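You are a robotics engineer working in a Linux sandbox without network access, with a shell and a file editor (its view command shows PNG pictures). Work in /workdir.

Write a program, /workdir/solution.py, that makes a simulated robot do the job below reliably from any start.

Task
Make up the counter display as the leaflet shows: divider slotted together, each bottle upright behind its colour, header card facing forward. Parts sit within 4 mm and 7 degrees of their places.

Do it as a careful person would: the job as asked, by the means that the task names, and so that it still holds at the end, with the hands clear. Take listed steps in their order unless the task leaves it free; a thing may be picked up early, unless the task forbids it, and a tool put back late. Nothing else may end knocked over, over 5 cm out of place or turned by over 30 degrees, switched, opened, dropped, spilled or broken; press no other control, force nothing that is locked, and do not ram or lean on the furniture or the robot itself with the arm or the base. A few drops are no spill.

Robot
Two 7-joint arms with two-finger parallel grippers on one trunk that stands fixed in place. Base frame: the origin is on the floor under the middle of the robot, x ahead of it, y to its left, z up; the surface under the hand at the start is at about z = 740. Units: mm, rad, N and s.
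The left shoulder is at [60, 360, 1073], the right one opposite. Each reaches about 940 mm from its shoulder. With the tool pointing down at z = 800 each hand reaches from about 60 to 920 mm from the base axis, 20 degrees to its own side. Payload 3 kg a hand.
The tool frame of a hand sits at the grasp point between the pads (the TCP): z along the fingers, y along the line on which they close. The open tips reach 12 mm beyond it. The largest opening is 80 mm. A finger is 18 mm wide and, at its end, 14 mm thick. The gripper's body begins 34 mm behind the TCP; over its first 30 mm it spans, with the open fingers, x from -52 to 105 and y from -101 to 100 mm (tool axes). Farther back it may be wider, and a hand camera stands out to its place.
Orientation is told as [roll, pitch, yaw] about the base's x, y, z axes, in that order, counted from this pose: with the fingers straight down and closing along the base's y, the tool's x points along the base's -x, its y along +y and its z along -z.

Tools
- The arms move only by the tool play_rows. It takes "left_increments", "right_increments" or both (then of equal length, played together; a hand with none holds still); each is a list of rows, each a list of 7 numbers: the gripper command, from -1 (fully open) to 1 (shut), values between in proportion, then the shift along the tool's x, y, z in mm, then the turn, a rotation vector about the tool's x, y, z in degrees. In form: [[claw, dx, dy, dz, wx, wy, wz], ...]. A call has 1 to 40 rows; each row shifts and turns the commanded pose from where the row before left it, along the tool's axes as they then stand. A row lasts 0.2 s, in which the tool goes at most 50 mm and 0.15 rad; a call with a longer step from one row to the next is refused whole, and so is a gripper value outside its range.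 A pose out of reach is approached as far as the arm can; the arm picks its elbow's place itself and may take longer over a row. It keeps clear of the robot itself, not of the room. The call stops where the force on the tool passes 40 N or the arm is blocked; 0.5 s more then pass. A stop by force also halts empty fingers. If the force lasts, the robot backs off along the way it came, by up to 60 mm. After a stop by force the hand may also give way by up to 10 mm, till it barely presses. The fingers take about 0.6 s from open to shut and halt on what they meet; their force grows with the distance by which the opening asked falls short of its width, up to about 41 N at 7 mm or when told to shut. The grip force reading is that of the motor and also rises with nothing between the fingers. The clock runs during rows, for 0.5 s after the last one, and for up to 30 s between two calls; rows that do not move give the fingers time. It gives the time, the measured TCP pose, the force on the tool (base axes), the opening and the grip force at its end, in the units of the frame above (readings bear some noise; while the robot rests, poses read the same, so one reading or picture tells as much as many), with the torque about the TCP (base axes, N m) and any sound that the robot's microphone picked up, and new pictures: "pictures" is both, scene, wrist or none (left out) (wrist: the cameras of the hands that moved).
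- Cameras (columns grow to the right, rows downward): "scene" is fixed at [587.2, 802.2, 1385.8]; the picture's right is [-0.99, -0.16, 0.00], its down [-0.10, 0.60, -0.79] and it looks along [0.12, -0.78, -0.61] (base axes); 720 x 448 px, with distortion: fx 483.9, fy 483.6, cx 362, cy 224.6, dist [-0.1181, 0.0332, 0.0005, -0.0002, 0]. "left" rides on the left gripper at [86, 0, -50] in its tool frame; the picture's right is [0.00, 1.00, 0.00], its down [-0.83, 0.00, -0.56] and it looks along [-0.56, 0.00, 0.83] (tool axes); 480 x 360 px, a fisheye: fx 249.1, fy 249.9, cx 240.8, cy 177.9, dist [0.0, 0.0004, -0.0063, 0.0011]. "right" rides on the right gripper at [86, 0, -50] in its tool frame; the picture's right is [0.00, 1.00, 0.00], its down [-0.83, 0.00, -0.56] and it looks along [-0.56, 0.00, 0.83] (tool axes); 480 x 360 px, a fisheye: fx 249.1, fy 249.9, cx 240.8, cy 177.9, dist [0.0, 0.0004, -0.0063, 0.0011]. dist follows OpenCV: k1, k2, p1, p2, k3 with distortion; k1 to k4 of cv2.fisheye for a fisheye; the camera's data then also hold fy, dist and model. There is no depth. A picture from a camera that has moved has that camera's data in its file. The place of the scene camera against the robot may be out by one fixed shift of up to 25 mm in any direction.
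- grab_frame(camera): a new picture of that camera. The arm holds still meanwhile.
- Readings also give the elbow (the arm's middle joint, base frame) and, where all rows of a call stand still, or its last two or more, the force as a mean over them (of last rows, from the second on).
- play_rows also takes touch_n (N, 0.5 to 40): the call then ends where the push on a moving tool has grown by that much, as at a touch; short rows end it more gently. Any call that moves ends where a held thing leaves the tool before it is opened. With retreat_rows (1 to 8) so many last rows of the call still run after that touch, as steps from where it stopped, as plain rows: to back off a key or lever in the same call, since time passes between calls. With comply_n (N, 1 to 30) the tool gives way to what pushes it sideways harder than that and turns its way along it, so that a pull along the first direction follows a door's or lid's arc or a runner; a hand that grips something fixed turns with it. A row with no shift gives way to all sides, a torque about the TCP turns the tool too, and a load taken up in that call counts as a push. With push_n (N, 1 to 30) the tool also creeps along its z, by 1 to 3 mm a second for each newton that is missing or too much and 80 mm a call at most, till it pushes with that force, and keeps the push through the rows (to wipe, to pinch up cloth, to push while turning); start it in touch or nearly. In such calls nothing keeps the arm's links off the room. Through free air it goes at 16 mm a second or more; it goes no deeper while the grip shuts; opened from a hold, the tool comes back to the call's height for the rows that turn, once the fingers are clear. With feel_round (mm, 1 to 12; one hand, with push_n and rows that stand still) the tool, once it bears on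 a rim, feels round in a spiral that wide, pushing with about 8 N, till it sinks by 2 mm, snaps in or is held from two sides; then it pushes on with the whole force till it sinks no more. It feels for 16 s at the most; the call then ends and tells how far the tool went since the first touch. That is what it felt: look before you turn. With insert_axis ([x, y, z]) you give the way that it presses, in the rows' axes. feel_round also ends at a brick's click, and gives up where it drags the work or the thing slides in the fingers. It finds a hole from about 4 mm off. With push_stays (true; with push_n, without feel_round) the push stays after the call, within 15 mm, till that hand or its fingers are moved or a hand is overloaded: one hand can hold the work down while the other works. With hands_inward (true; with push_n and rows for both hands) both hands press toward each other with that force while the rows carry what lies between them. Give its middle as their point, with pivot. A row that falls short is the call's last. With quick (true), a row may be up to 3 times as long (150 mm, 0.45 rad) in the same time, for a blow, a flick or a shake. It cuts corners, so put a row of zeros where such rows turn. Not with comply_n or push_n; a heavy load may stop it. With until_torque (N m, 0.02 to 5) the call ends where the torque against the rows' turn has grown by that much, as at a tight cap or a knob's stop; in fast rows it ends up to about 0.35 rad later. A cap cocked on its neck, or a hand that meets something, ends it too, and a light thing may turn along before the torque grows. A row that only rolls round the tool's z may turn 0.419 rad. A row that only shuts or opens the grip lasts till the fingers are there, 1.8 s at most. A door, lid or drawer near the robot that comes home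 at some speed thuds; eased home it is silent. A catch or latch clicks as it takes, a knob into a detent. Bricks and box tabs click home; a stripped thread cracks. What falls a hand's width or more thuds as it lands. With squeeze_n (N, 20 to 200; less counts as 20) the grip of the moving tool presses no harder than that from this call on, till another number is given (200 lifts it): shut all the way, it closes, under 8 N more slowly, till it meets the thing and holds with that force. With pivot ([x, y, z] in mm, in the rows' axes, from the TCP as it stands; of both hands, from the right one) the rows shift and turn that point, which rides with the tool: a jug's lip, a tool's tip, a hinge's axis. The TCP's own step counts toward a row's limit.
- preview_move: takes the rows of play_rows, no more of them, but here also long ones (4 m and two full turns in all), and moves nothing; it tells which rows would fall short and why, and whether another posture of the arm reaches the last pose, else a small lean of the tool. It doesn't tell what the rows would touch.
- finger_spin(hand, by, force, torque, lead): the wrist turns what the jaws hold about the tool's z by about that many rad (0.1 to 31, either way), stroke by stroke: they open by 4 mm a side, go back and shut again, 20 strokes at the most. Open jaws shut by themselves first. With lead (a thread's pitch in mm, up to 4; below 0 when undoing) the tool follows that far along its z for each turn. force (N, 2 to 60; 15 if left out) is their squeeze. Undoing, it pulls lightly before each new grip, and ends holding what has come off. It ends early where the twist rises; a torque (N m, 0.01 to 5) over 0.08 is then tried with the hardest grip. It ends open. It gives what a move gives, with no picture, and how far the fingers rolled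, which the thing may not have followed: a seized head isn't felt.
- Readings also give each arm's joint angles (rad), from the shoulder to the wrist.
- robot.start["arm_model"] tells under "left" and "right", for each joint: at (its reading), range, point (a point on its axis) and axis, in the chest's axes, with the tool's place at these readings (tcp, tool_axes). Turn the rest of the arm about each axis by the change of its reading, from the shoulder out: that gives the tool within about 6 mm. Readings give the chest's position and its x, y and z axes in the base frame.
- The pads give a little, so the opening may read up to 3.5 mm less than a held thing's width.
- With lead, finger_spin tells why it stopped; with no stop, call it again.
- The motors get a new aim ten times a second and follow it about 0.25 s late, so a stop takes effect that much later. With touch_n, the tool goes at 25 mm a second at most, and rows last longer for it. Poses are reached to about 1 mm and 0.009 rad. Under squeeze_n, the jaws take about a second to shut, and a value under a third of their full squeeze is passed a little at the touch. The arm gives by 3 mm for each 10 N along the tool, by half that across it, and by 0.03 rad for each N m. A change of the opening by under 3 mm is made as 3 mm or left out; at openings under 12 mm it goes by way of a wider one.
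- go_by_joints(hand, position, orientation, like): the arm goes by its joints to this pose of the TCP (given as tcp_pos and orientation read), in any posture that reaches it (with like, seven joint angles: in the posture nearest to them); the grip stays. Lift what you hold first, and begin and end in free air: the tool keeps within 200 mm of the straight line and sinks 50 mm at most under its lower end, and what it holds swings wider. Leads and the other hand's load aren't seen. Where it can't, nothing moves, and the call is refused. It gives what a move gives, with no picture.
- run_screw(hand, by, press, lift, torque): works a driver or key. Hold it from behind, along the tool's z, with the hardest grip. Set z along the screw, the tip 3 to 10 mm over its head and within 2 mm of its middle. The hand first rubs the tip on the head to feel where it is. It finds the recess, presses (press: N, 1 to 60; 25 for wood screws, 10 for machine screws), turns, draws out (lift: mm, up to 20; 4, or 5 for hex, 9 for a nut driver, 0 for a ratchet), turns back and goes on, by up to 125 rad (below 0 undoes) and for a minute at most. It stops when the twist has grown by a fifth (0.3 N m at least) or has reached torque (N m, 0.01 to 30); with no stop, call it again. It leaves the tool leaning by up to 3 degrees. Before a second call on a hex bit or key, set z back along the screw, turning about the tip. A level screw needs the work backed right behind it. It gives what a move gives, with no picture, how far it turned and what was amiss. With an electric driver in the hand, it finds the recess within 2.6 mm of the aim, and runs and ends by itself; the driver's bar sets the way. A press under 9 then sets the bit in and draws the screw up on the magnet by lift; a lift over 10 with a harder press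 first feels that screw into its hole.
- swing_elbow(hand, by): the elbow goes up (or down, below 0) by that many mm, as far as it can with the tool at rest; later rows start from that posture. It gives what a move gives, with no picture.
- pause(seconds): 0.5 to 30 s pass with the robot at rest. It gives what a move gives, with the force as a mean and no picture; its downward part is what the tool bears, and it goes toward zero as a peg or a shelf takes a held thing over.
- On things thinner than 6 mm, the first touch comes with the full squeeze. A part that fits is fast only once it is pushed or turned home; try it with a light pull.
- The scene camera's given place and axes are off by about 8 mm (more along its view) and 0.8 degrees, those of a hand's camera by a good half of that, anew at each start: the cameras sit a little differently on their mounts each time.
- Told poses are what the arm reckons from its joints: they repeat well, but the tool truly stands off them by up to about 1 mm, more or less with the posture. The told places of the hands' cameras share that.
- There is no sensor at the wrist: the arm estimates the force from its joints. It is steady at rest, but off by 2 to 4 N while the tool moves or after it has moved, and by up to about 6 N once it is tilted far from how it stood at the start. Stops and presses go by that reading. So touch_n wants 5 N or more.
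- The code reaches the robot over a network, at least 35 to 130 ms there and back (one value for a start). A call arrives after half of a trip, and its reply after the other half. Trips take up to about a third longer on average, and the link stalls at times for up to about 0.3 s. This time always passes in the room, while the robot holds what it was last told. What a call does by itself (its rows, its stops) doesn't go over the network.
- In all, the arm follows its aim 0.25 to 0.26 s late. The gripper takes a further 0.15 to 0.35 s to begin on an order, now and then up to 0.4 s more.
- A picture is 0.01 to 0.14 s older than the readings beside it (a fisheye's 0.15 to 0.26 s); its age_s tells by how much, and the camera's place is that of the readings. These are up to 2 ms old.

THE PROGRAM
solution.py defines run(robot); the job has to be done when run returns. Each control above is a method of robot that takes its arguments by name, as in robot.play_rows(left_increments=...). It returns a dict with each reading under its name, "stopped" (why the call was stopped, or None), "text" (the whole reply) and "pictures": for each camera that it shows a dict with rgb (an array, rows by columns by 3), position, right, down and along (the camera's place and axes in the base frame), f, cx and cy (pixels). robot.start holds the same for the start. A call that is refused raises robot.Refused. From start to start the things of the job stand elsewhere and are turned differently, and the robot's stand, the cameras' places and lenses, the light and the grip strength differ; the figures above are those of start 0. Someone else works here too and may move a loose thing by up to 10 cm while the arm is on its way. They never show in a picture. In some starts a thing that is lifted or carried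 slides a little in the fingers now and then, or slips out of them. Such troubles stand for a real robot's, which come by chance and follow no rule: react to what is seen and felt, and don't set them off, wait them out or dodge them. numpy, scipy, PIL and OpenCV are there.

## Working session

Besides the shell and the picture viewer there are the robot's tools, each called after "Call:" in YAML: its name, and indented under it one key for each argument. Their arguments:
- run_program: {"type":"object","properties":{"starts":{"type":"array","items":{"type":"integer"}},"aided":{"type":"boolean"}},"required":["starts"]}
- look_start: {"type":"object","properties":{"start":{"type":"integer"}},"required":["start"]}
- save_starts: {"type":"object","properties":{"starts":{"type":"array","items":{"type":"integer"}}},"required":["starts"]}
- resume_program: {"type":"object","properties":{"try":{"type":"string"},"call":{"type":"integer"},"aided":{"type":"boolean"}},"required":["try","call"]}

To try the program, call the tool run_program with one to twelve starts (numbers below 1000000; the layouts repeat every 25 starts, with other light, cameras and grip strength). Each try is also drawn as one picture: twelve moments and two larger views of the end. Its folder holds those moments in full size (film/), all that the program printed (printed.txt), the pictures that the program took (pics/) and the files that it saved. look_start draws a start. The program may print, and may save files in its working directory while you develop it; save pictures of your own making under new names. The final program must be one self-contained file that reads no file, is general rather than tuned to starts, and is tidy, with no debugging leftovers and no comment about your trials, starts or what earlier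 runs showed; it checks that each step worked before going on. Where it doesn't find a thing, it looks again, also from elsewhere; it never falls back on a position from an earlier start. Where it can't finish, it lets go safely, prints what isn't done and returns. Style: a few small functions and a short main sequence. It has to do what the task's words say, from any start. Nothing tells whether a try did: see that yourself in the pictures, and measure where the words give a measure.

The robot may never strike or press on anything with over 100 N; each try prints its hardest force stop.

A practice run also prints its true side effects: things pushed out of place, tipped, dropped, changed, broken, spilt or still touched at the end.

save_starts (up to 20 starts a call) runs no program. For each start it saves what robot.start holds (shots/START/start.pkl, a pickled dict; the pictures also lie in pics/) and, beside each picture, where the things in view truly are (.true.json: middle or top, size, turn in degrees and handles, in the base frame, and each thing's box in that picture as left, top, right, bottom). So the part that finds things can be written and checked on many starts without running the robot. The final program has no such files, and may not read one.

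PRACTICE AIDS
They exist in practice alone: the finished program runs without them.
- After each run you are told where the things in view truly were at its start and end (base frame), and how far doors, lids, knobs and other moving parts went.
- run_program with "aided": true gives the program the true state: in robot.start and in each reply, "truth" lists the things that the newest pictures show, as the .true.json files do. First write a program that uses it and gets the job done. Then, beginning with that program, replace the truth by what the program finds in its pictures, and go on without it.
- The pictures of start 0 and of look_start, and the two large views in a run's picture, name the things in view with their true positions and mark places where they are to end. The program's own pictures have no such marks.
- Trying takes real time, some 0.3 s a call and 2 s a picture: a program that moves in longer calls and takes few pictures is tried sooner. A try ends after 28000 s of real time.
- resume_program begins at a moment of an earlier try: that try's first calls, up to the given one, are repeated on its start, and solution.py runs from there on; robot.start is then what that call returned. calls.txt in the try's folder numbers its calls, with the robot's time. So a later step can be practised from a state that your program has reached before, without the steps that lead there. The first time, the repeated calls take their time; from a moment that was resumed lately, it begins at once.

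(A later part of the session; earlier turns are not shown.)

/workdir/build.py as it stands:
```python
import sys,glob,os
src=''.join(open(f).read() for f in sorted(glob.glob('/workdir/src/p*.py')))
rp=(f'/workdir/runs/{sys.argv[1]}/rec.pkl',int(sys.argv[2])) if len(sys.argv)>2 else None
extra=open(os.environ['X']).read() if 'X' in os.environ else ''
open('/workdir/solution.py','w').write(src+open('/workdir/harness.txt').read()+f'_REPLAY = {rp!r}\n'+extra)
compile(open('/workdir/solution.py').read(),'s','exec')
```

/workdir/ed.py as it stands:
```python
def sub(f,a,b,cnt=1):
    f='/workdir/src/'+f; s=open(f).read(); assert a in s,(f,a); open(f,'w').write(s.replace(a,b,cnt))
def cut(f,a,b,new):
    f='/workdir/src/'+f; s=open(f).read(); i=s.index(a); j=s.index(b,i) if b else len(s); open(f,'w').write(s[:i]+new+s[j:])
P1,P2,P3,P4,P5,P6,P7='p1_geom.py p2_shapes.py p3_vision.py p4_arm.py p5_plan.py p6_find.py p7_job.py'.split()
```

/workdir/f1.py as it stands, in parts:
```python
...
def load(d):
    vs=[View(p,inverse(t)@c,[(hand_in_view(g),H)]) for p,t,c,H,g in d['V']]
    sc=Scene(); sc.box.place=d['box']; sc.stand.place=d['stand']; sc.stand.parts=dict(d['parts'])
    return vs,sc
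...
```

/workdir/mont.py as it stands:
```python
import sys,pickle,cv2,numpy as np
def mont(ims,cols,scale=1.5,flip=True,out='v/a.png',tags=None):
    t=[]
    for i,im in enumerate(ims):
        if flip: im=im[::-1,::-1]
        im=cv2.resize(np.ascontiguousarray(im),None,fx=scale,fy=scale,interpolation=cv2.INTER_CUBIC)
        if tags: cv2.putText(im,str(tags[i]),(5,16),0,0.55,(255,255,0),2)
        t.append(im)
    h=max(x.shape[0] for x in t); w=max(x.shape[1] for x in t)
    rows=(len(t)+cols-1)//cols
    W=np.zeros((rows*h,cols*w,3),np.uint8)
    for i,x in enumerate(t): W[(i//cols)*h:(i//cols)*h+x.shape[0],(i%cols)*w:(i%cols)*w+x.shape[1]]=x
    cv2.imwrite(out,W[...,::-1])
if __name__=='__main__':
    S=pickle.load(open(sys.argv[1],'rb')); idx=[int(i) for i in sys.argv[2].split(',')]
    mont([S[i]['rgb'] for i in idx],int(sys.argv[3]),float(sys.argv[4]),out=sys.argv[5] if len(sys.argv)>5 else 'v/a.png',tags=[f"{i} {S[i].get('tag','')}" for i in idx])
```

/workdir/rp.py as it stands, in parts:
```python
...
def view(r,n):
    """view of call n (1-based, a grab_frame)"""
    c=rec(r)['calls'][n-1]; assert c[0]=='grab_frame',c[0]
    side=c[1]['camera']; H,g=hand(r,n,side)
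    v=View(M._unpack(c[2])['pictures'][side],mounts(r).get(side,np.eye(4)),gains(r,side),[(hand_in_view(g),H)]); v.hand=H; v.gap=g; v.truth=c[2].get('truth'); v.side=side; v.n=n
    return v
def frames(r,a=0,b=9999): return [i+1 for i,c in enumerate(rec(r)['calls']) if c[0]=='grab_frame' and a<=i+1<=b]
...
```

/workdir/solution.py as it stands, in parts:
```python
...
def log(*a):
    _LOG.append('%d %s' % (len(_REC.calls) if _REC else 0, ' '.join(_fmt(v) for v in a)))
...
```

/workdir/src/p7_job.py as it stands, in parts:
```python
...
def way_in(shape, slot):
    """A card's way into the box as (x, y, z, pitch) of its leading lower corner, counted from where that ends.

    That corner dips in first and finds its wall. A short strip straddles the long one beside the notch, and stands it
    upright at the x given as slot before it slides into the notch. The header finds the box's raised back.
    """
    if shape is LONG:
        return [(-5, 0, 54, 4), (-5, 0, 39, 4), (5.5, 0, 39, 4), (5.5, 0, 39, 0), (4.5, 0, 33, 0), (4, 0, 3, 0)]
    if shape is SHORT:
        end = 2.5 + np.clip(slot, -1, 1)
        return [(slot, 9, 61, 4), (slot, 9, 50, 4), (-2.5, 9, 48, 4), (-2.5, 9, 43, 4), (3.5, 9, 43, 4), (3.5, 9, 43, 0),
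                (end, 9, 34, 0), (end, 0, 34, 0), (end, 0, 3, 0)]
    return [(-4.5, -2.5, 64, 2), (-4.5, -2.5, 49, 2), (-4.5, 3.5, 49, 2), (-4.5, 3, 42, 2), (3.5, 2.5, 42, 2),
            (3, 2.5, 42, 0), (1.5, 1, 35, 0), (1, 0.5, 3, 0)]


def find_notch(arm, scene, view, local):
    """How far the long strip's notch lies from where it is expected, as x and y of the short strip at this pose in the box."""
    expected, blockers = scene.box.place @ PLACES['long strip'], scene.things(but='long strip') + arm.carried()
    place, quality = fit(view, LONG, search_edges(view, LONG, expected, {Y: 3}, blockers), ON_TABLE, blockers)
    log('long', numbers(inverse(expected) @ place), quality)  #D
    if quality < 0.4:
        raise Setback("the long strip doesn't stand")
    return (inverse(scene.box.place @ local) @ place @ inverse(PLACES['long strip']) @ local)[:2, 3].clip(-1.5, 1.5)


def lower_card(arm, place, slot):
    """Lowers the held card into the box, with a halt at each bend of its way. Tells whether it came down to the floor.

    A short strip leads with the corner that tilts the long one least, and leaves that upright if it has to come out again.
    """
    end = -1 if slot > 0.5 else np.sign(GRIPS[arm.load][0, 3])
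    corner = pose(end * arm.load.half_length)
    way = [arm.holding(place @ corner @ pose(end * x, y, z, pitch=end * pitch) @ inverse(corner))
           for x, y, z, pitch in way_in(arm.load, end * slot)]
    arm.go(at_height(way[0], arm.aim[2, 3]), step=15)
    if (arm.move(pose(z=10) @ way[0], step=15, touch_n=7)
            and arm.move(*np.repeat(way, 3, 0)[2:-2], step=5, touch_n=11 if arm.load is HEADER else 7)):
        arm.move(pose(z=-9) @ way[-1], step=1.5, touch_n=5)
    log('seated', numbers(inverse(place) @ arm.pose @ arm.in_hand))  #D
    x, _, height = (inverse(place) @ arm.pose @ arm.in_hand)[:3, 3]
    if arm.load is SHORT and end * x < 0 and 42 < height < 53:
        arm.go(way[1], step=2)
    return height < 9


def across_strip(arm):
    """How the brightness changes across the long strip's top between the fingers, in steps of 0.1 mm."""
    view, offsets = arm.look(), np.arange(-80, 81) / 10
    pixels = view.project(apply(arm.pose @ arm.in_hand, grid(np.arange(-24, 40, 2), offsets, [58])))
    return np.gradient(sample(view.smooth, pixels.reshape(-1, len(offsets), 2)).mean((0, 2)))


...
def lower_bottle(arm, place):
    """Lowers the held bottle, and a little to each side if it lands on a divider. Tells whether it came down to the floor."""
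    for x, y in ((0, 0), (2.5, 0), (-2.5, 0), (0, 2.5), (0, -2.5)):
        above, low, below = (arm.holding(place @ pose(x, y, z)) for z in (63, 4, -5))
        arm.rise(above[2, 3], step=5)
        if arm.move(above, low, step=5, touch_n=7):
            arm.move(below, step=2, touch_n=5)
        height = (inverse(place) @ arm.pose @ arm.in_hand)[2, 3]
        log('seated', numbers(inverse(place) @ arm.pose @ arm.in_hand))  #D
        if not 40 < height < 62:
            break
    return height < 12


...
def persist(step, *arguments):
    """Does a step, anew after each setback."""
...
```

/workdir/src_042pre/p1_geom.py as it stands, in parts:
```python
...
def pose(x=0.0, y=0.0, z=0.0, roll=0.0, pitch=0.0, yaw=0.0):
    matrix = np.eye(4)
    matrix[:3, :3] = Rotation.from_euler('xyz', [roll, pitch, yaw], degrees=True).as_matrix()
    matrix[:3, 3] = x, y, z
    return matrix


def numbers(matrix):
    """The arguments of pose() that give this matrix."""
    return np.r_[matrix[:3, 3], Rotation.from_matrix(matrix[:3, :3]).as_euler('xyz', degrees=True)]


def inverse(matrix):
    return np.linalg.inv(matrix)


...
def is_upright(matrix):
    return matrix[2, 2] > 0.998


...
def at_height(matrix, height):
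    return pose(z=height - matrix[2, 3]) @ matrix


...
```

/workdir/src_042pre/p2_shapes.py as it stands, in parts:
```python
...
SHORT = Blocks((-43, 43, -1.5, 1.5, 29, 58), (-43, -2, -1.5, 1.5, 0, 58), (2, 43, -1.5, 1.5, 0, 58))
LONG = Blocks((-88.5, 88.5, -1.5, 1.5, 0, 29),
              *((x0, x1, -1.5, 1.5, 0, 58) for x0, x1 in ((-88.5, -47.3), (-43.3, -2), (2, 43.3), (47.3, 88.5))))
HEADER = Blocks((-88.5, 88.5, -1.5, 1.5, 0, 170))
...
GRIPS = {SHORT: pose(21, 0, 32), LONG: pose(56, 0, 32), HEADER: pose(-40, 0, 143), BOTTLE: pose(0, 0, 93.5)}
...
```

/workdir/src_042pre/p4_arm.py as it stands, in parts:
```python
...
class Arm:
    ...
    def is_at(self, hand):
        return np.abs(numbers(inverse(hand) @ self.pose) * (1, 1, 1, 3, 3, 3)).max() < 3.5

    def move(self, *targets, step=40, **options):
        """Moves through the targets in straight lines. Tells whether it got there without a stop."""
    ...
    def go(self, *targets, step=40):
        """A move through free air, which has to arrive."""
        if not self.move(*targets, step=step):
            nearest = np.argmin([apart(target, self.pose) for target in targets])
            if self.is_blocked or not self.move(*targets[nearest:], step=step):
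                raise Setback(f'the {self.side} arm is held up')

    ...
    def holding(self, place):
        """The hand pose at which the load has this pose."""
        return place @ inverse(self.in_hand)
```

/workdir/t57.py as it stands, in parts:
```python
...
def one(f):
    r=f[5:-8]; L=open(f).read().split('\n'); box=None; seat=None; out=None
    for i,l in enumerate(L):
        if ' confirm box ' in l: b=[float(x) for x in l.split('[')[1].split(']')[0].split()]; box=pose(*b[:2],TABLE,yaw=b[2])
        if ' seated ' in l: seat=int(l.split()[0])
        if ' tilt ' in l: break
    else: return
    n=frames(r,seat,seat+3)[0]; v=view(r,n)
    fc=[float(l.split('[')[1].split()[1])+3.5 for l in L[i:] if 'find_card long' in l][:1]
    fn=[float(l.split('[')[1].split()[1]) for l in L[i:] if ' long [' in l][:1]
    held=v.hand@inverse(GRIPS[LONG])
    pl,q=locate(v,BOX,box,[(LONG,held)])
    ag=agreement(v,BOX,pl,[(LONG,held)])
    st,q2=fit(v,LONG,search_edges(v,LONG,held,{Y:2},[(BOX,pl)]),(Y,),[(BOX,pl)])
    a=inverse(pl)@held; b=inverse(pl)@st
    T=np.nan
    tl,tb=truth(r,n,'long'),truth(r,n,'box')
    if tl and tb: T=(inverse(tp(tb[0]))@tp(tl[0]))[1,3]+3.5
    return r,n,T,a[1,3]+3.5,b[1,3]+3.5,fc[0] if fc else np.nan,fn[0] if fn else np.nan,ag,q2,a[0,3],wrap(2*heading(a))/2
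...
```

```bash
cd /workdir && sed -i "s/    n=frames(r,seat,seat+3)\[0\]; v=view(r,n)/    if 'left' not in rec(r)['start']['pictures']: return\n    n=frames(r,seat,seat+3)[0]; v=view(r,n)/" t57.py && python t57.py
```

```text
037_start25 131   nan   0.8   0.9   0.3   1.1 |  0.50  0.76 -13.57 -0.78
037_start26 131   nan  -1.7  -2.7  -1.8  -1.7 |  0.50  0.68 50.65 -0.40
037_start27 154   nan  -0.9  -1.6  -1.9  -1.7 |  0.50  0.60 -17.24 -0.41
037_start28 132   nan   1.2   2.1   2.1   1.7 |  0.50  0.36  7.22 -0.36
037_start32 147   nan  -0.2   0.5   0.7   0.3 |  0.50  0.83 -1.14 -0.01
037_start33 108   nan   0.5   1.6   1.8   1.2 |  0.50  0.55 -6.05 -0.48
037_start34 170   nan   1.0  -0.4  -0.6  -0.6 |  0.50  0.56  8.92 -0.02
037_start35 131   nan  -0.1   1.2   2.6   2.0 |  0.50  0.45  0.43 -0.21
037_start37 131   nan   0.9   0.0   0.7   0.5 |  0.50  0.68 -15.62 -0.46
037_start45 131   nan   0.6   0.8   0.4   0.3 |  0.50  0.32  2.12  0.33
037_start46 139   nan  -0.0   0.9   1.6   1.5 |  0.55  0.62  5.24 -0.35
037_start49 131   nan  -0.2  -1.1  -0.8  -0.8 |  0.63  0.38  0.29 -0.16
040_start28 135   0.0  -0.1   1.0   1.2   0.7 |  0.63  0.39 -0.49  0.12
040_start29 110   1.4  -1.3  -0.2   1.3   1.6 |  0.50  0.48 -4.06 -0.56
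040_start30 157   0.6   0.1   0.2  -0.5   0.2 |  0.50  0.58 22.62 -0.08
040_start31 159  -0.9   0.2  -0.7  -1.6  -1.3 |  0.63  0.77  0.53 -0.64
040_start36 157  -0.7  -1.5  -2.9  -1.6  -1.3 |  0.55  0.63  5.72 -0.94
040_start38 152  -0.6   0.3   0.7   1.2   0.6 |  0.50  0.49 -28.86 -0.16
040_start39 133  -0.6  -0.1  -1.0  -1.6  -1.1 |  0.50  0.45 -11.43 -0.47
040_start40 131   3.4   3.1   3.6   4.7   3.9 |  0.55  0.76  1.65 -0.08
041_start28 132   0.0  -0.7   0.4   1.0   0.7 |  0.55  0.51  3.23  0.18
041_start29 110   1.4  -1.9  -0.8   0.1   0.5 |  0.50  0.43 -6.67 -0.37
041_start30 176   1.6   1.6   1.0   0.4   0.8 |  0.50  0.55 17.49 -0.08
041_start31 159  -0.9  -0.0  -1.0  -1.0  -0.8 |  0.50  0.78  0.54  0.47
041_start38 152  -1.6  -1.0  -0.9   0.4  -0.3 |  0.50  0.53 -10.84 -0.04
041_start39 133  -0.9  -0.3  -1.1  -2.3  -0.7 |  0.50  0.41 -1.31 -0.62
041_start40 131  -0.1  -0.6  -0.3   0.6   0.1 |  0.71  0.53  2.02 -0.11
042_start200 144   nan   1.6   3.0   0.7   1.6 |  0.50  0.47 -0.67 -0.07
042_start201 131   nan  -0.6  -0.9  -1.5  -1.2 |  0.50  0.69 33.43 -0.17
042_start202 154   nan  -0.9   1.2   0.2  -0.5 |  0.63  0.69  2.88 -0.42
042_start203 132   nan   0.7   1.4   2.0   1.6 |  0.50  0.77  8.44  0.30
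042_start204 110   nan  -1.0  -1.1  -0.3   0.1 |  0.50  0.86  0.58  0.33
042_start205 157   nan   1.9   2.3   0.6   1.9 |  0.50  0.59 34.75 -0.31
042_start206 146   nan   0.2   0.8   0.5   0.8 |  0.50  0.86 -10.96 -0.58
042_start207 131   nan   0.5   0.0   0.6   0.3 |  0.50  0.47 11.88  0.18
042_start208 108   nan  -1.2  -0.3   1.3   0.8 |  0.50  0.64 -16.03 -2.48
042_start209 183   nan   1.1   0.9   2.0   1.5 |  0.53  0.50  8.10  0.19
042_start211 131   nan   1.7   1.1  -0.5   0.2 |  0.50  0.65 -5.59 -0.01
042_start215 150   nan   0.9  -0.1   1.4   0.9 |  0.50  0.49  1.62  0.27
043_start204 113  -0.0  -1.3  -1.1   0.0   0.4 |  0.55  0.86  2.50  0.44
043_start205 160   2.8   0.4   0.9   1.4   2.7 |  0.50  0.47 21.79 -0.03
043_start210 134   0.8  -0.5   0.5   1.3   0.6 |  0.55  0.68 -1.20  0.11
043_start212 134   0.5  -1.6  -1.4   1.0   0.5 |  0.50  0.69 -10.00  0.94
043_start213 155   0.6  -0.1   1.2   1.3   1.3 |  0.50  0.88 -16.73  0.02
043_start214 174   0.3   0.0   0.3  -0.6   0.0 |  0.50  0.47 -21.47 -0.35
043_start28 135   0.7   0.0   1.0   1.8   1.4 |  0.55  0.57 -0.04  0.20
043_start40 134   1.3   0.8   1.6   2.5  -1.1 |  0.66  0.73  2.07  0.00
1 -0.59 1.15
2 -0.35 0.98
3 0.08 1.08
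4 0.01 0.78
-0.20341685003635124 0.8894407293447714
```

```bash
cd /workdir && grep -n -B8 -A1 "slipped out" runs/043_start205/log.txt | cut -c1-200; grep -e SETBACK -e "from side" -e CENTRE runs/043*/log.txt | grep -v start205 | cut -c1-150;  grep -h seated runs/043*/log.txt | awk '$5>2'; grep -l "slipped out of the left" runs/*/log.txt | while read f; do grep -q FORCED $f || echo $f $(grep -B30 "slipped out of the left" $f | grep find_card | tail -1 | cut -c1-30); done; python - <<'E'
import cv2,glob
from mont import mont
ims=[cv2.imread(sorted(glob.glob(f'runs/{r}/film/*'))[-2])[...,::-1].copy() for r in ('043_start205','042_start206')]
from rp import *
ims=[cv2.resize(i,(480,360)) for i in ims[:0]]
for r,a in (('043_start205',700),('042_start206',1050)):
    ims+=[view(r,n).rgb.clip(0,255).astype(np.uint8) for n in frames(r,a,9999)[-4:-1]]
mont(ims,3,1,True,'v/a.png',list(range(6)))
E
```

```text
320-310   l [805.6 323.2 920.4 -2.2 -3.3 -74.8] e [0.4 -0.5 -0.2 -0.2 -0.3 0.1] g 21.60 F (-0.50 -1.60 0.20) 
321-312 confirm stand [728.3 168.0 -74.8] moved [-0.6 0.7 -0.0] 0.94
322-313   l [806.1 323.9 920.3 -2.2 -3.3 -74.8] e [0.1 0.1 -0.8 -0.2 -0.3 0.1] g 21.60 F (-1.00 -1.40 0.00) 
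323-314   l [805.3 321.6 885.5 -2.2 -3.3 -74.8] e [0.5 0.3 -0.4 -0.0 0.1 0.1] g 21.60 F (-2.80 -2.00 0.60) 
324-315   l [805.4 321.5 885.4 -2.3 -3.3 -74.8] e [0.3 0.4 -0.1 0.1 0.1 0.1] g 2.90 F (-2.80 -2.30 1.10) 
325-316   l [800.0 319.7 910.4 0.0 -3.2 -74.8] e [-0.2 -0.3 -0.1 -0.1 0.1 0.1] g 2.90 F (-1.30 -0.30 0.10) 
326-318 drawn 0.95 0.49
327-319   l [647.6 31.7 1011.8 0.0 0.1 -17.6] e [15.1 83.2 -29.3 -0.4 -0.8 -14.7] g 0.00 F (-0.70 0.30 0.40) stopped in row 15 (left hand): the held thing left the tool; the commanded pose is now the 
328:319 SETBACK something slipped out of the left hand
329-320   l [687.0 106.4 990.0 -0.4 -0.7 -32.3] e [0.0 -0.4 0.4 0.0 -0.1 -0.0] g 0.00 F (-0.30 -0.40 -1.50) 
runs/043_start210/log.txt:176 from side [-0.0 -4.6 -10.4] 0.77 near [6.0 -0.1 0.5] 0.60
runs/043_start210/log.txt:187 from side [0.1 -0.2 -0.2] 0.78 near [-0.0 -0.5 0.2] 0.79
runs/043_start212/log.txt:180 from side [-0.5 -0.3 0.3] 0.94 near [-0.4 -0.3 0.3] 0.93
runs/043_start212/log.txt:224 from side [0.4 -0.3 1.5] 0.88 near [0.5 -0.3 1.5] 0.89
runs/043_start214/log.txt:141 SETBACK the box is not where it was
runs/043_start40/log.txt:151 CENTRE
200 seated [-1.2 -0.3 13.1 0.2 0.2 0.0]
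217 seated [2.1 0.3 2.4 -0.1 0.1 0.0]
257 seated [1.8 0.1 2.9 -0.2 0.1 -0.1]
295 seated [2.2 0.1 2.6 0.2 0.1 -0.1]
174 seated [-1.6 -0.0 16.0 -0.2 0.1 0.0]
218 seated [-1.6 -0.3 15.8 0.1 -0.1 0.1]
runs/018_start9/log.txt 193 find_card short strip 1 [0
runs/021_start9/log.txt 234 find_card short strip 2 [0
runs/022_start7/log.txt 251 find_card short strip 3 [1
runs/023_start7/log.txt 251 find_card short strip 3 [1
runs/024_start7/log.txt 57 find_card header [-79.0 110
runs/025_start21/log.txt
runs/034_start3/log.txt 247 find_card header [-81.7 10
runs/040_start39/log.txt 184 find_card short strip 2 [-
runs/042_start206/log.txt 776 find_card header [-80.9 10
runs/043_start205/log.txt 307 find_card header [-79.2 10
```

View /workdir/v/a.png

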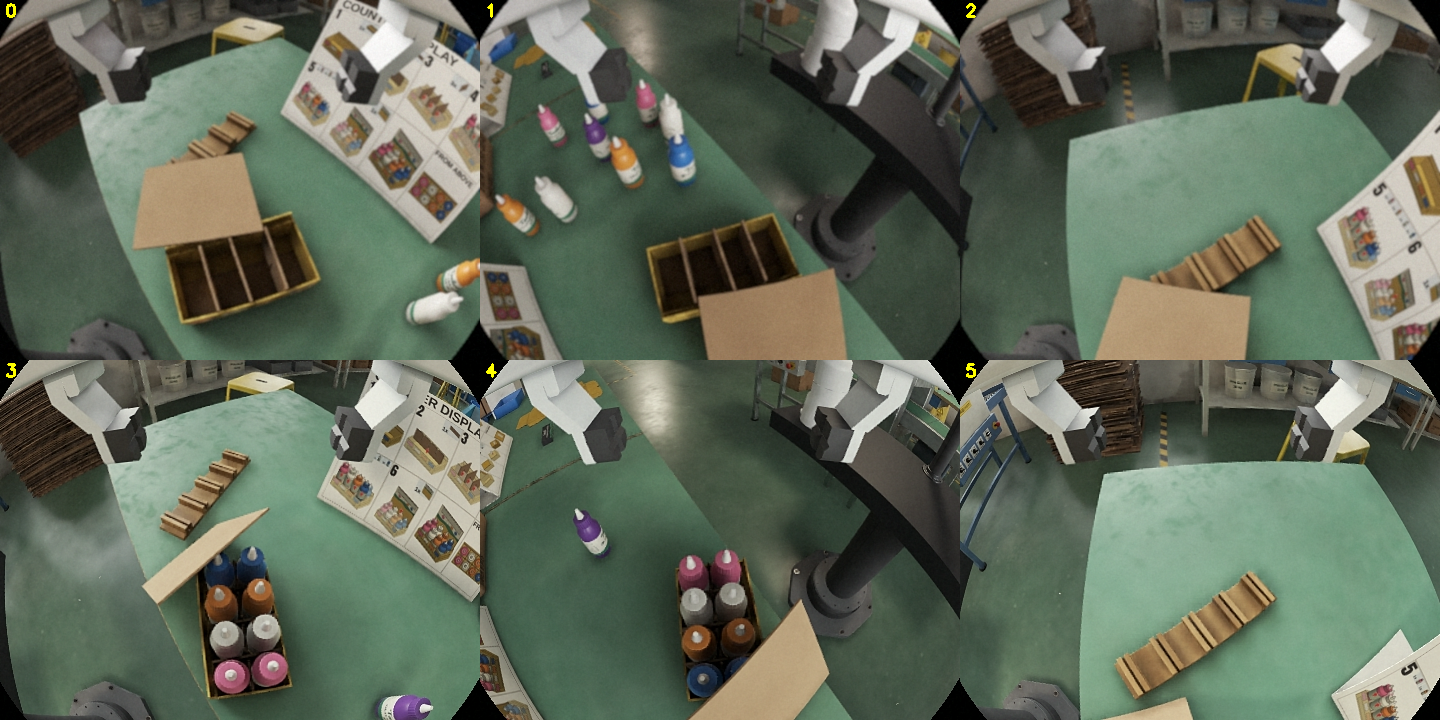

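```bash
cd /workdir && python - <<'E'
from ed import *
cut(P7,'def lower_card','def across_strip','''def height_over(arm, place):
    return (inverse(place) @ arm.pose @ arm.in_hand)[2, 3]


def work_home(arm, place, above_floor):
    """Lowers a card that is well inside the box to the floor. Where it jams, it is eased off and moved to and fro."""
    for _ in range(4):
        if arm.is_at(above_floor) or arm.move(above_floor, step=5, touch_n=7):
            arm.move(pose(z=-9) @ above_floor, step=1.5, touch_n=5)
        log('seated', numbers(inverse(place) @ arm.pose @ arm.in_hand))  #D
        if height_over(arm, place) < 2.5:
            break
        eased = at_height(above_floor, arm.pose[2, 3] + 1.5)
        arm.go(*(eased @ pose(x, y) for x, y in ((0, 0), (2.5, 0), (-2.5, 0), (0, 0), (0, 1.5), (0, -1.5), (0, 0))), step=1)


def lower_card(arm, place, slot):
    """Lowers the held card into the box, with a halt at each bend of its way. Tells whether it came down to the floor.

    A short strip leads with the corner that tilts the long one least, and leaves that upright if it has to come out again.
    """
    end = -1 if slot > 0.5 else np.sign(GRIPS[arm.load][0, 3])
    corner = pose(end * arm.load.half_length)
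    way = [arm.holding(place @ corner @ pose(end * x, y, z, pitch=end * pitch) @ inverse(corner))
           for x, y, z, pitch in way_in(arm.load, end * slot)]
    arm.go(at_height(way[0], arm.aim[2, 3]), step=15)
    if arm.move(pose(z=10) @ way[0], step=15, touch_n=7):
        arm.move(*np.repeat(way, 3, 0)[2:-2], step=5, touch_n=11 if arm.load is HEADER else 7)
    log('entered', numbers(inverse(place) @ arm.pose @ arm.in_hand))  #D
    if height_over(arm, place) < 40:
        work_home(arm, place, way[-1])
    elif arm.load is SHORT and height_over(arm, place) < 53 and not is_upright(inverse(way[-1]) @ arm.pose):
        arm.go(way[1], step=2)
    return height_over(arm, place) < 10


''')
sub(P7,"end = 2.5 + np.clip(slot, -1, 1)","end = 2.5 + np.clip(slot, -0.4, 0.4)")
sub(P7,"[:2, 3].clip(-1.5, 1.5)","[:2, 3].clip((-3, -1.5), (3, 1.5))")
sub(P7,"""        height = (inverse(place) @ arm.pose @ arm.in_hand)[2, 3]
        log('seated', numbers(inverse(place) @ arm.pose @ arm.in_hand))  #D
        if not 40 < height < 62:
            break
    return height < 12""","""        log('seated', numbers(inverse(place) @ arm.pose @ arm.in_hand))  #D
        if not 40 < height_over(arm, place) < 62:
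            break
    return height_over(arm, place) < 12""")
E
ls runs/034_start3/film; grep -B3 -A1 "slipped out of the left" runs/034_start3/log.txt | cut -c1-170
```

```text
00_0s.png
01_23s.png
02_63s.png
03_94s.png
04_123s.png
05_158s.png
06_185s.png
07_236s.png
08_301s.png
09_376s.png
10_471s.png
11_553s.png
254   l [789.2 463.5 885.6 0.9 -3.3 -86.9] e [-0.0 -0.1 -0.3 -0.0 -0.0 0.0] g 22.50 F (0.80 -0.40 0.40) 
255   l [789.1 463.5 885.5 0.9 -3.3 -86.9] e [-0.0 0.1 -0.2 -0.0 -0.0 0.0] g 2.90 F (1.00 -0.30 0.40) 
256   l [572.4 27.5 1011.7 0.0 -0.0 130.7] e [176.2 -418.2 -30.3 1.5 -2.8 132.9] g 0.00 F (1.60 0.40 0.60) stopped in row 6 (left hand): the held thing left the tool; the
256 SETBACK something slipped out of the left hand
257   l [774.2 433.9 990.0 1.5 -2.8 -96.3] e [-0.2 0.2 0.0 -0.1 0.0 0.0] g 0.00 F (0.80 -0.90 0.20) 
```

View /workdir/runs/034_start3/film.png

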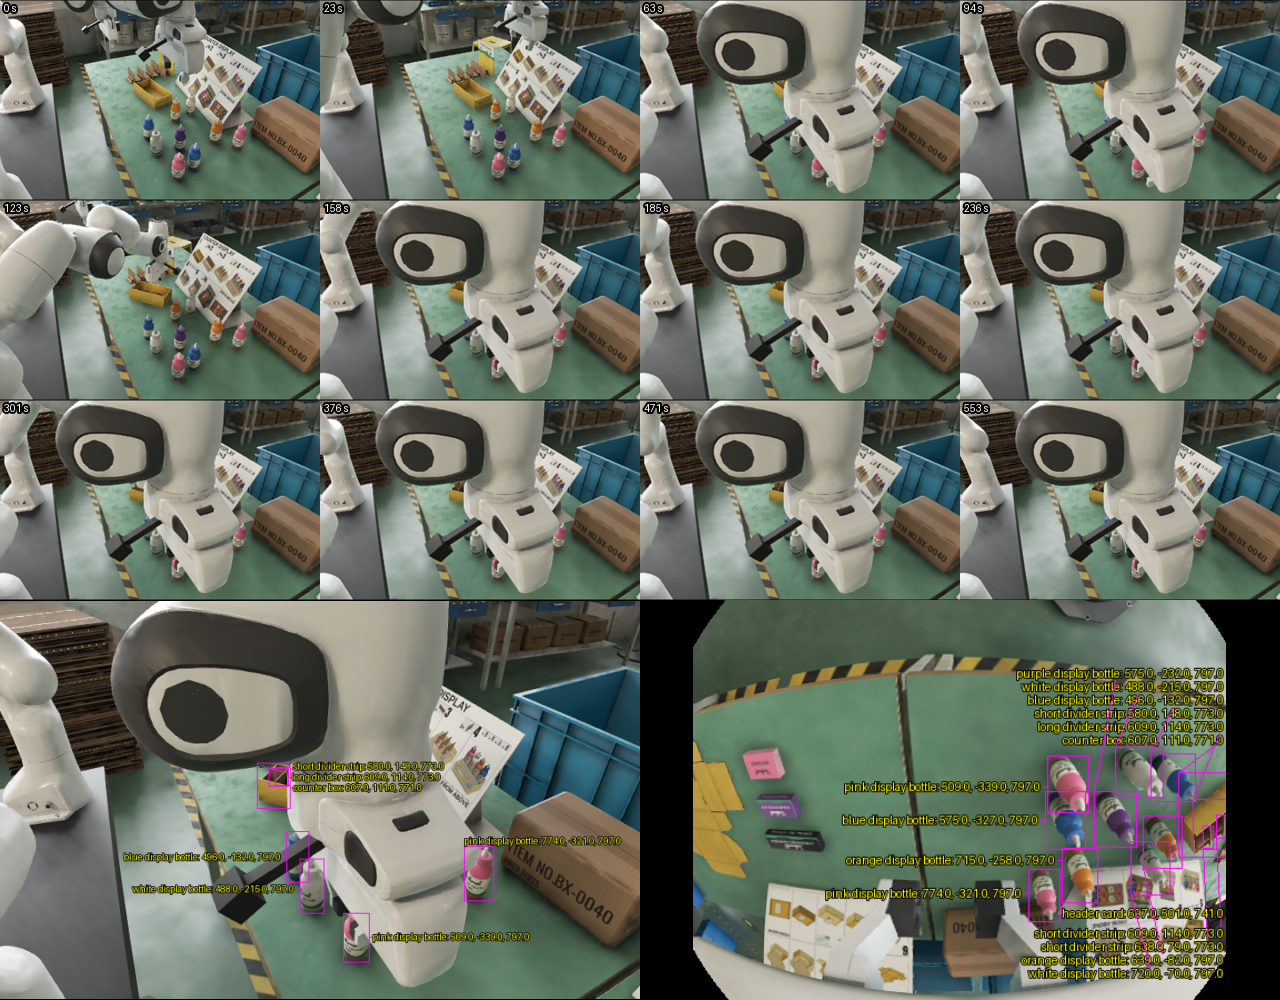

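```bash
cd /workdir && cat > x6.txt <<'E'
# strips only, long strip set off the midline on purpose
import random as _random
_lower = lower_card
def lower_card(arm, place, slot):
    if arm.load is LONG:
        _random.seed(int(abs(arm.pose[0, 3]) * 1000))
        off = _random.uniform(2, 4.5) * _random.choice((-1, 1)); log('OFFSET', off)
        place = place @ pose(y=off)
    return _lower(arm, place, slot)
def centre_long_strip(arm, scene): pass
def make_up_display(left, right, scene):
    persist(survey, left, right, scene)
    persist(place_box, left, right, scene)
    persist(pull_stand, left, scene)
    persist(header_aside, left, scene)
    for name in ('long strip', 'short strip 1', 'short strip 2', 'short strip 3'):
        persist(put_card, left, scene, name)
def stand_back(*a): pass
def bottles_back(*a): pass
E
X=x6.txt python build.py
```

```text
(no output)
```

Call:
run_program:
  starts: [205,204,208,210,212,203,211,215]
  aided: true

```text
start 205: the program ran to its end; ended at 442 s after 287 calls; force stops 0; side effects: none; picture: runs/044_start205/film.png
truly, at the start (base frame, mm): counter box middle [770.0, -122.0, 771.0], turned -17.0 degrees; long divider strip middle [790.0, 183.0, 777.0], turned -75.0 degrees; short divider strip middle [631.0, 140.0, 777.0], turned -75.0 degrees; short divider strip middle [684.0, 154.0, 777.0], turned -75.0 degrees; short divider strip middle [737.0, 169.0, 777.0], turned -75.0 degrees; header card middle [842.0, 197.0, 833.0], turned -75.0 degrees; blue display bottle middle [616.0, -237.0, 797.0], turned -125.0 degrees; white display bottle middle [586.0, -332.0, 797.0], turned -52.0 degrees; pink display bottle middle [603.0, -412.0, 797.0], turned -117.0 degrees; orange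 display bottle middle [698.0, -289.0, 797.0], turned -102.0 degrees; blue display bottle middle [700.0, -502.0, 797.0], turned 42.0 degrees; white display bottle middle [839.0, -297.0, 797.0], turned 73.0 degrees; orange display bottle middle [927.0, -315.0, 797.0], turned -112.0 degrees; pink display bottle middle [815.0, -509.0, 797.0], turned -154.0 degrees; purple display bottle middle [725.0, -382.0, 797.0], turned -67.0 degrees; strip stand middle [737.0, 169.0, 752.0], turned -75.0 degrees
truly, at the end (base frame, mm): counter box middle [663.0, -56.0, 771.0], turned -18.0 degrees; long divider strip middle [662.0, -60.0, 773.0], turned 162.0 degrees; short divider strip middle [662.0, -60.0, 773.0], turned 72.0 degrees; short divider strip middle [618.0, -45.0, 773.0], turned 72.0 degrees; short divider strip middle [705.0, -75.0, 773.0], turned 71.0 degrees; header card middle [810.0, 278.0, 830.0], turned -74.0 degrees; blue display bottle middle [616.0, -237.0, 797.0], turned -125.0 degrees; white display bottle middle [586.0, -332.0, 797.0], turned -52.0 degrees; pink display bottle middle [603.0, -412.0, 797.0], turned -117.0 degrees; orange display bottle middle [698.0, -289.0, 797.0], turned -102.0 degrees; blue display bottle middle [700.0, -502.0, 797.0], turned 42.0 degrees; white display bottle middle [839.0, -297.0, 797.0], turned 73.0 degrees; orange display bottle middle [927.0, -315.0, 797.0], turned -112.0 degrees; pink display bottle middle [815.0, -509.0, 797.0], turned -154.0 degrees; purple display bottle middle [725.0, -382.0, 797.0], turned -67.0 degrees
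Not in the display: the header, 8 of the bottles.

start 204: the program ran to its end; ended at 445 s after 240 calls; force stops 0; side effects: none; picture: runs/044_start204/film.png
truly, at the start (base frame, mm): counter box middle [605.0, -41.0, 771.0], turned 46.0 degrees; long divider strip middle [543.0, 309.0, 777.0], turned -69.0 degrees; short divider strip middle [390.0, 249.0, 777.0], turned -69.0 degrees; short divider strip middle [441.0, 269.0, 777.0], turned -69.0 degrees; short divider strip middle [492.0, 289.0, 777.0], turned -69.0 degrees; header card middle [593.0, 329.0, 833.0], turned -69.0 degrees; blue display bottle middle [461.0, -109.0, 797.0], turned -119.0 degrees; white display bottle middle [428.0, -226.0, 797.0], turned -87.0 degrees; pink display bottle middle [421.0, -295.0, 797.0], turned -119.0 degrees; orange display bottle middle [500.0, -200.0, 797.0], turned -114.0 degrees; blue display bottle middle [500.0, -402.0, 797.0], turned -100.0 degrees; white display bottle middle [620.0, -204.0, 797.0], turned -118.0 degrees; orange display bottle middle [679.0, -297.0, 797.0], turned -113.0 degrees; pink display bottle middle [666.0, -390.0, 797.0], turned 55.0 degrees; purple display bottle middle [525.0, -282.0, 797.0], turned -67.0 degrees; strip stand middle [492.0, 289.0, 752.0], turned -69.0 degrees
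truly, at the end (base frame, mm): counter box middle [606.0, -36.0, 771.0], turned 47.0 degrees; long divider strip middle [598.0, -29.0, 745.0], turned 47.0 degrees; short divider strip middle [640.0, 182.0, 769.0], turned 156.0 degrees; short divider strip middle [444.0, 270.0, 777.0], turned -68.0 degrees; short divider strip middle [495.0, 291.0, 777.0], turned -68.0 degrees; header card middle [565.0, 411.0, 830.0], turned -68.0 degrees; blue display bottle middle [461.0, -109.0, 797.0], turned -119.0 degrees; white display bottle middle [428.0, -226.0, 797.0], turned -87.0 degrees; pink display bottle middle [421.0, -295.0, 797.0], turned -119.0 degrees; orange display bottle middle [500.0, -200.0, 797.0], turned -114.0 degrees; blue display bottle middle [500.0, -402.0, 797.0], turned -100.0 degrees; white display bottle middle [620.0, -204.0, 797.0], turned -118.0 degrees; orange display bottle middle [679.0, -297.0, 797.0], turned -113.0 degrees; pink display bottle middle [666.0, -390.0, 797.0], turned 55.0 degrees; purple display bottle middle [525.0, -282.0, 797.0], turned -67.0 degrees; strip stand middle [495.0, 291.0, 752.0], turned -68.0 degrees
Stopped: the long strip doesn't stand.
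Not in the display: the short strip 1, the short strip 2, the short strip 3, the header, 8 of the bottles.

start 208: the program ran to its end; ended at 414 s after 263 calls; force stops 0; side effects: none; picture: runs/044_start208/film.png
truly, at the start (base frame, mm): counter box middle [522.0, 23.0, 771.0], turned 145.0 degrees; long divider strip middle [649.0, 275.0, 777.0], turned -74.0 degrees; short divider strip middle [490.0, 231.0, 777.0], turned -74.0 degrees; short divider strip middle [543.0, 245.0, 777.0], turned -74.0 degrees; short divider strip middle [596.0, 260.0, 777.0], turned -74.0 degrees; header card middle [700.0, 289.0, 833.0], turned -74.0 degrees; blue display bottle middle [414.0, -168.0, 797.0], turned -141.0 degrees; white display bottle middle [453.0, -287.0, 797.0], turned -95.0 degrees; pink display bottle middle [373.0, -352.0, 797.0], turned -74.0 degrees; orange display bottle middle [519.0, -128.0, 797.0], turned -109.0 degrees; blue display bottle middle [514.0, -358.0, 797.0], turned -156.0 degrees; white display bottle middle [683.0, -126.0, 797.0], turned -70.0 degrees; orange display bottle middle [724.0, -208.0, 797.0], turned 117.0 degrees; pink display bottle middle [628.0, -278.0, 797.0], turned -78.0 degrees; purple display bottle middle [525.0, -282.0, 797.0], turned -67.0 degrees; strip stand middle [596.0, 260.0, 752.0], turned -74.0 degrees
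truly, at the end (base frame, mm): counter box middle [514.0, 19.0, 771.0], turned 145.0 degrees; long divider strip middle [517.0, 23.0, 773.0], turned 145.0 degrees; short divider strip middle [516.0, 23.0, 773.0], turned -124.0 degrees; short divider strip middle [554.0, -3.0, 773.0], turned -124.0 degrees; short divider strip middle [480.0, 49.0, 773.0], turned -126.0 degrees; header card middle [673.0, 370.0, 830.0], turned -75.0 degrees; blue display bottle middle [414.0, -168.0, 797.0], turned -141.0 degrees; white display bottle middle [453.0, -287.0, 797.0], turned -95.0 degrees; pink display bottle middle [373.0, -352.0, 797.0], turned -74.0 degrees; orange display bottle middle [519.0, -128.0, 797.0], turned -109.0 degrees; blue display bottle middle [514.0, -358.0, 797.0], turned -156.0 degrees; white display bottle middle [683.0, -126.0, 797.0], turned -70.0 degrees; orange display bottle middle [724.0, -208.0, 797.0], turned 117.0 degrees; pink display bottle middle [628.0, -278.0, 797.0], turned -78.0 degrees; purple display bottle middle [525.0, -282.0, 797.0], turned -67.0 degrees; strip stand middle [592.0, 258.0, 752.0], turned -75.0 degrees
Not in the display: the header, 8 of the bottles.

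start 210: the program ran to its end; ended at 378 s after 248 calls; force stops 0; side effects: none; picture: runs/044_start210/film.png
truly, at the start (base frame, mm): counter box middle [651.0, 32.0, 771.0], turned -119.0 degrees; long divider strip middle [771.0, 248.0, 777.0], turned -112.0 degrees; short divider strip middle [618.0, 309.0, 777.0], turned -112.0 degrees; short divider strip middle [669.0, 288.0, 777.0], turned -112.0 degrees; short divider strip middle [720.0, 268.0, 777.0], turned -112.0 degrees; header card middle [821.0, 228.0, 833.0], turned -112.0 degrees; blue display bottle middle [678.0, -131.0, 797.0], turned -83.0 degrees; white display bottle middle [582.0, -272.0, 797.0], turned -104.0 degrees; pink display bottle middle [550.0, -392.0, 797.0], turned -108.0 degrees; orange display bottle middle [601.0, -204.0, 797.0], turned -75.0 degrees; blue display bottle middle [655.0, -401.0, 797.0], turned -72.0 degrees; white display bottle middle [877.0, -82.0, 797.0], turned -87.0 degrees; orange display bottle middle [837.0, -189.0, 797.0], turned -130.0 degrees; pink display bottle middle [744.0, -256.0, 797.0], turned -99.0 degrees; purple display bottle middle [675.0, -282.0, 797.0], turned -67.0 degrees; strip stand middle [720.0, 268.0, 752.0], turned -112.0 degrees
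truly, at the end (base frame, mm): counter box middle [650.0, 25.0, 771.0], turned -118.0 degrees; long divider strip middle [647.0, 26.0, 773.0], turned -118.0 degrees; short divider strip middle [647.0, 26.0, 773.0], turned -28.0 degrees; short divider strip middle [668.0, 66.0, 773.0], turned -26.0 degrees; short divider strip middle [625.0, -14.0, 773.0], turned -29.0 degrees; header card middle [804.0, 328.0, 830.0], turned -112.0 degrees; blue display bottle middle [678.0, -131.0, 797.0], turned -83.0 degrees; white display bottle middle [582.0, -272.0, 797.0], turned -104.0 degrees; pink display bottle middle [550.0, -392.0, 797.0], turned -108.0 degrees; orange display bottle middle [601.0, -204.0, 797.0], turned -75.0 degrees; blue display bottle middle [655.0, -401.0, 797.0], turned -72.0 degrees; white display bottle middle [877.0, -82.0, 797.0], turned -87.0 degrees; orange display bottle middle [837.0, -189.0, 797.0], turned -130.0 degrees; pink display bottle middle [744.0, -256.0, 797.0], turned -99.0 degrees; purple display bottle middle [675.0, -282.0, 797.0], turned -67.0 degrees
Not in the display: the header, 8 of the bottles.

start 212: the program ran to its end; ended at 371 s after 248 calls; force stops 0; side effects: none; picture: runs/044_start212/film.png
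truly, at the start (base frame, mm): counter box middle [693.0, -20.0, 771.0], turned 176.0 degrees; long divider strip middle [709.0, 255.0, 777.0], turned -111.0 degrees; short divider strip middle [555.0, 313.0, 777.0], turned -111.0 degrees; short divider strip middle [606.0, 294.0, 777.0], turned -111.0 degrees; short divider strip middle [658.0, 274.0, 777.0], turned -111.0 degrees; header card middle [759.0, 236.0, 833.0], turned -111.0 degrees; blue display bottle middle [553.0, -132.0, 797.0], turned -97.0 degrees; white display bottle middle [464.0, -262.0, 797.0], turned -56.0 degrees; pink display bottle middle [457.0, -451.0, 797.0], turned 125.0 degrees; orange display bottle middle [592.0, -233.0, 797.0], turned 110.0 degrees; blue display bottle middle [537.0, -440.0, 797.0], turned -104.0 degrees; white display bottle middle [763.0, -199.0, 797.0], turned -95.0 degrees; orange display bottle middle [776.0, -323.0, 797.0], turned -89.0 degrees; pink display bottle middle [666.0, -416.0, 797.0], turned -106.0 degrees; purple display bottle middle [575.0, -332.0, 797.0], turned -67.0 degrees; strip stand middle [658.0, 274.0, 752.0], turned -111.0 degrees
truly, at the end (base frame, mm): counter box middle [639.0, 12.0, 771.0], turned 179.0 degrees; long divider strip middle [640.0, 15.0, 773.0], turned 178.0 degrees; short divider strip middle [639.0, 15.0, 773.0], turned -92.0 degrees; short divider strip middle [685.0, 14.0, 773.0], turned -92.0 degrees; short divider strip middle [595.0, 17.0, 773.0], turned -92.0 degrees; header card middle [781.0, 319.0, 830.0], turned -111.0 degrees; blue display bottle middle [553.0, -132.0, 797.0], turned -97.0 degrees; white display bottle middle [464.0, -262.0, 797.0], turned -56.0 degrees; pink display bottle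 middle [457.0, -451.0, 797.0], turned 125.0 degrees; orange display bottle middle [592.0, -233.0, 797.0], turned 110.0 degrees; blue display bottle middle [537.0, -440.0, 797.0], turned -104.0 degrees; white display bottle middle [763.0, -199.0, 797.0], turned -95.0 degrees; orange display bottle middle [776.0, -323.0, 797.0], turned -89.0 degrees; pink display bottle middle [666.0, -416.0, 797.0], turned -106.0 degrees; purple display bottle middle [575.0, -332.0, 797.0], turned -67.0 degrees
Not in the display: the header, 8 of the bottles.

start 203: the program ran to its end; ended at 368 s after 245 calls; force stops 0; side effects: none; picture: runs/044_start203/film.png
truly, at the start (base frame, mm): counter box middle [620.0, 122.0, 771.0], turned 101.0 degrees; long divider strip middle [747.0, 333.0, 777.0], turned -87.0 degrees; short divider strip middle [582.0, 324.0, 777.0], turned -87.0 degrees; short divider strip middle [637.0, 327.0, 777.0], turned -87.0 degrees; short divider strip middle [692.0, 330.0, 777.0], turned -87.0 degrees; header card middle [800.0, 336.0, 833.0], turned -87.0 degrees; blue display bottle middle [496.0, -132.0, 797.0], turned -148.0 degrees; white display bottle middle [488.0, -215.0, 797.0], turned -98.0 degrees; pink display bottle middle [509.0, -339.0, 797.0], turned -86.0 degrees; orange display bottle middle [639.0, -82.0, 797.0], turned -100.0 degrees; blue display bottle middle [575.0, -327.0, 797.0], turned -89.0 degrees; white display bottle middle [720.0, -70.0, 797.0], turned -100.0 degrees; orange display bottle middle [715.0, -258.0, 797.0], turned -112.0 degrees; pink display bottle middle [774.0, -321.0, 797.0], turned -95.0 degrees; purple display bottle middle [575.0, -232.0, 797.0], turned -67.0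 degrees; strip stand middle [692.0, 330.0, 752.0], turned -87.0 degrees
truly, at the end (base frame, mm): counter box middle [606.0, 114.0, 771.0], turned 131.0 degrees; long divider strip middle [609.0, 116.0, 773.0], turned -49.0 degrees; short divider strip middle [609.0, 116.0, 773.0], turned -139.0 degrees; short divider strip middle [639.0, 81.0, 773.0], turned -138.0 degrees; short divider strip middle [580.0, 150.0, 773.0], turned -140.0 degrees; header card middle [792.0, 421.0, 830.0], turned -87.0 degrees; blue display bottle middle [496.0, -132.0, 797.0], turned -148.0 degrees; white display bottle middle [488.0, -215.0, 797.0], turned -98.0 degrees; pink display bottle middle [509.0, -339.0, 797.0], turned -86.0 degrees; orange display bottle middle [639.0, -82.0, 797.0], turned -100.0 degrees; blue display bottle middle [575.0, -327.0, 797.0], turned -89.0 degrees; white display bottle middle [720.0, -70.0, 797.0], turned -100.0 degrees; orange display bottle middle [715.0, -258.0, 797.0], turned -112.0 degrees; pink display bottle middle [774.0, -321.0, 797.0], turned -95.0 degrees; purple display bottle middle [575.0, -232.0, 797.0], turned -67.0 degrees
Not in the display: the header, 8 of the bottles.

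start 211: the program ran to its end; ended at 740 s after 529 calls; force stops 0; side effects: none; picture: runs/044_start211/film.png
truly, at the start (base frame, mm): counter box middle [629.0, 162.0, 771.0], turned -16.0 degrees; long divider strip middle [795.0, 375.0, 777.0], turned -62.0 degrees; short divider strip middle [649.0, 298.0, 777.0], turned -62.0 degrees; short divider strip middle [697.0, 324.0, 777.0], turned -62.0 degrees; short divider strip middle [746.0, 350.0, 777.0], turned -62.0 degrees; header card middle [842.0, 400.0, 833.0], turned -62.0 degrees; blue display bottle middle [559.0, -157.0, 797.0], turned -93.0 degrees; white display bottle middle [569.0, -248.0, 797.0], turned -81.0 degrees; pink display bottle middle [562.0, -334.0, 797.0], turned -102.0 degrees; orange display bottle middle [758.0, -68.0, 797.0], turned -98.0 degrees; blue display bottle middle [677.0, -345.0, 797.0], turned -64.0 degrees; white display bottle middle [673.0, -38.0, 797.0], turned -64.0 degrees; orange display bottle middle [798.0, -151.0, 797.0], turned -144.0 degrees; pink display bottle middle [858.0, -257.0, 797.0], turned -88.0 degrees; purple display bottle middle [675.0, -232.0, 797.0], turned -67.0 degrees
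truly, at the end (base frame, mm): counter box middle [635.0, 83.0, 771.0], turned -33.0 degrees; long divider strip middle [633.0, 78.0, 796.0], turned 148.0 degrees; short divider strip middle [648.0, 298.0, 777.0], turned -62.0 degrees; short divider strip middle [697.0, 324.0, 777.0], turned -62.0 degrees; short divider strip middle [746.0, 350.0, 777.0], turned -62.0 degrees; header card middle [802.0, 477.0, 830.0], turned -62.0 degrees; blue display bottle middle [559.0, -157.0, 797.0], turned -93.0 degrees; white display bottle middle [569.0, -248.0, 797.0], turned -81.0 degrees; pink display bottle middle [562.0, -334.0, 797.0], turned -102.0 degrees; orange display bottle middle [758.0, -68.0, 797.0], turned -98.0 degrees; blue display bottle middle [677.0, -345.0, 797.0], turned -64.0 degrees; white display bottle middle [673.0, -38.0, 797.0], turned -64.0 degrees; orange display bottle middle [798.0, -151.0, 797.0], turned -144.0 degrees; pink display bottle middle [858.0, -257.0, 797.0], turned -88.0 degrees
Stopped: the long strip was dropped and does not lie where it can be picked up.
Not in the display: the short strip 1, the short strip 2, the short strip 3, the long strip, the header, 8 of the bottles.

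start 215: the program ran to its end; ended at 376 s after 259 calls; force stops 0; side effects: none; picture: runs/044_start215/film.png
truly, at the start (base frame, mm): counter box middle [606.0, -12.0, 771.0], turned -138.0 degrees; long divider strip middle [769.0, 160.0, 777.0], turned -99.0 degrees; short divider strip middle [606.0, 186.0, 777.0], turned -99.0 degrees; short divider strip middle [660.0, 177.0, 777.0], turned -99.0 degrees; short divider strip middle [714.0, 169.0, 777.0], turned -99.0 degrees; header card middle [821.0, 152.0, 833.0], turned -99.0 degrees; blue display bottle middle [591.0, -267.0, 797.0], turned -118.0 degrees; white display bottle middle [600.0, -389.0, 797.0], turned -5.0 degrees; pink display bottle middle [522.0, -358.0, 797.0], turned -64.0 degrees; orange display bottle middle [771.0, -181.0, 797.0], turned -106.0 degrees; blue display bottle middle [590.0, -474.0, 797.0], turned -92.0 degrees; white display bottle middle [704.0, -173.0, 797.0], turned -104.0 degrees; orange display bottle middle [823.0, -336.0, 797.0], turned -122.0 degrees; pink display bottle middle [818.0, -484.0, 797.0], turned -44.0 degrees; purple display bottle middle [675.0, -382.0, 797.0], turned -67.0 degrees; strip stand middle [714.0, 169.0, 752.0], turned -99.0 degrees
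truly, at the end (base frame, mm): counter box middle [600.0, -12.0, 771.0], turned -137.0 degrees; long divider strip middle [597.0, -10.0, 773.0], turned -137.0 degrees; short divider strip middle [597.0, -9.0, 773.0], turned -48.0 degrees; short divider strip middle [630.0, 21.0, 773.0], turned -48.0 degrees; short divider strip middle [564.0, -40.0, 773.0], turned -47.0 degrees; header card middle [802.0, 240.0, 830.0], turned -101.0 degrees; blue display bottle middle [591.0, -267.0, 797.0], turned -118.0 degrees; white display bottle middle [600.0, -389.0, 797.0], turned -5.0 degrees; pink display bottle middle [522.0, -358.0, 797.0], turned -64.0 degrees; orange display bottle middle [771.0, -181.0, 797.0], turned -106.0 degrees; blue display bottle middle [590.0, -474.0, 797.0], turned -92.0 degrees; white display bottle middle [704.0, -173.0, 797.0], turned -104.0 degrees; orange display bottle middle [823.0, -336.0, 797.0], turned -122.0 degrees; pink display bottle middle [818.0, -484.0, 797.0], turned -44.0 degrees; purple display bottle middle [675.0, -382.0, 797.0], turned -67.0 degrees
Not in the display: the header, 8 of the bottles.
```

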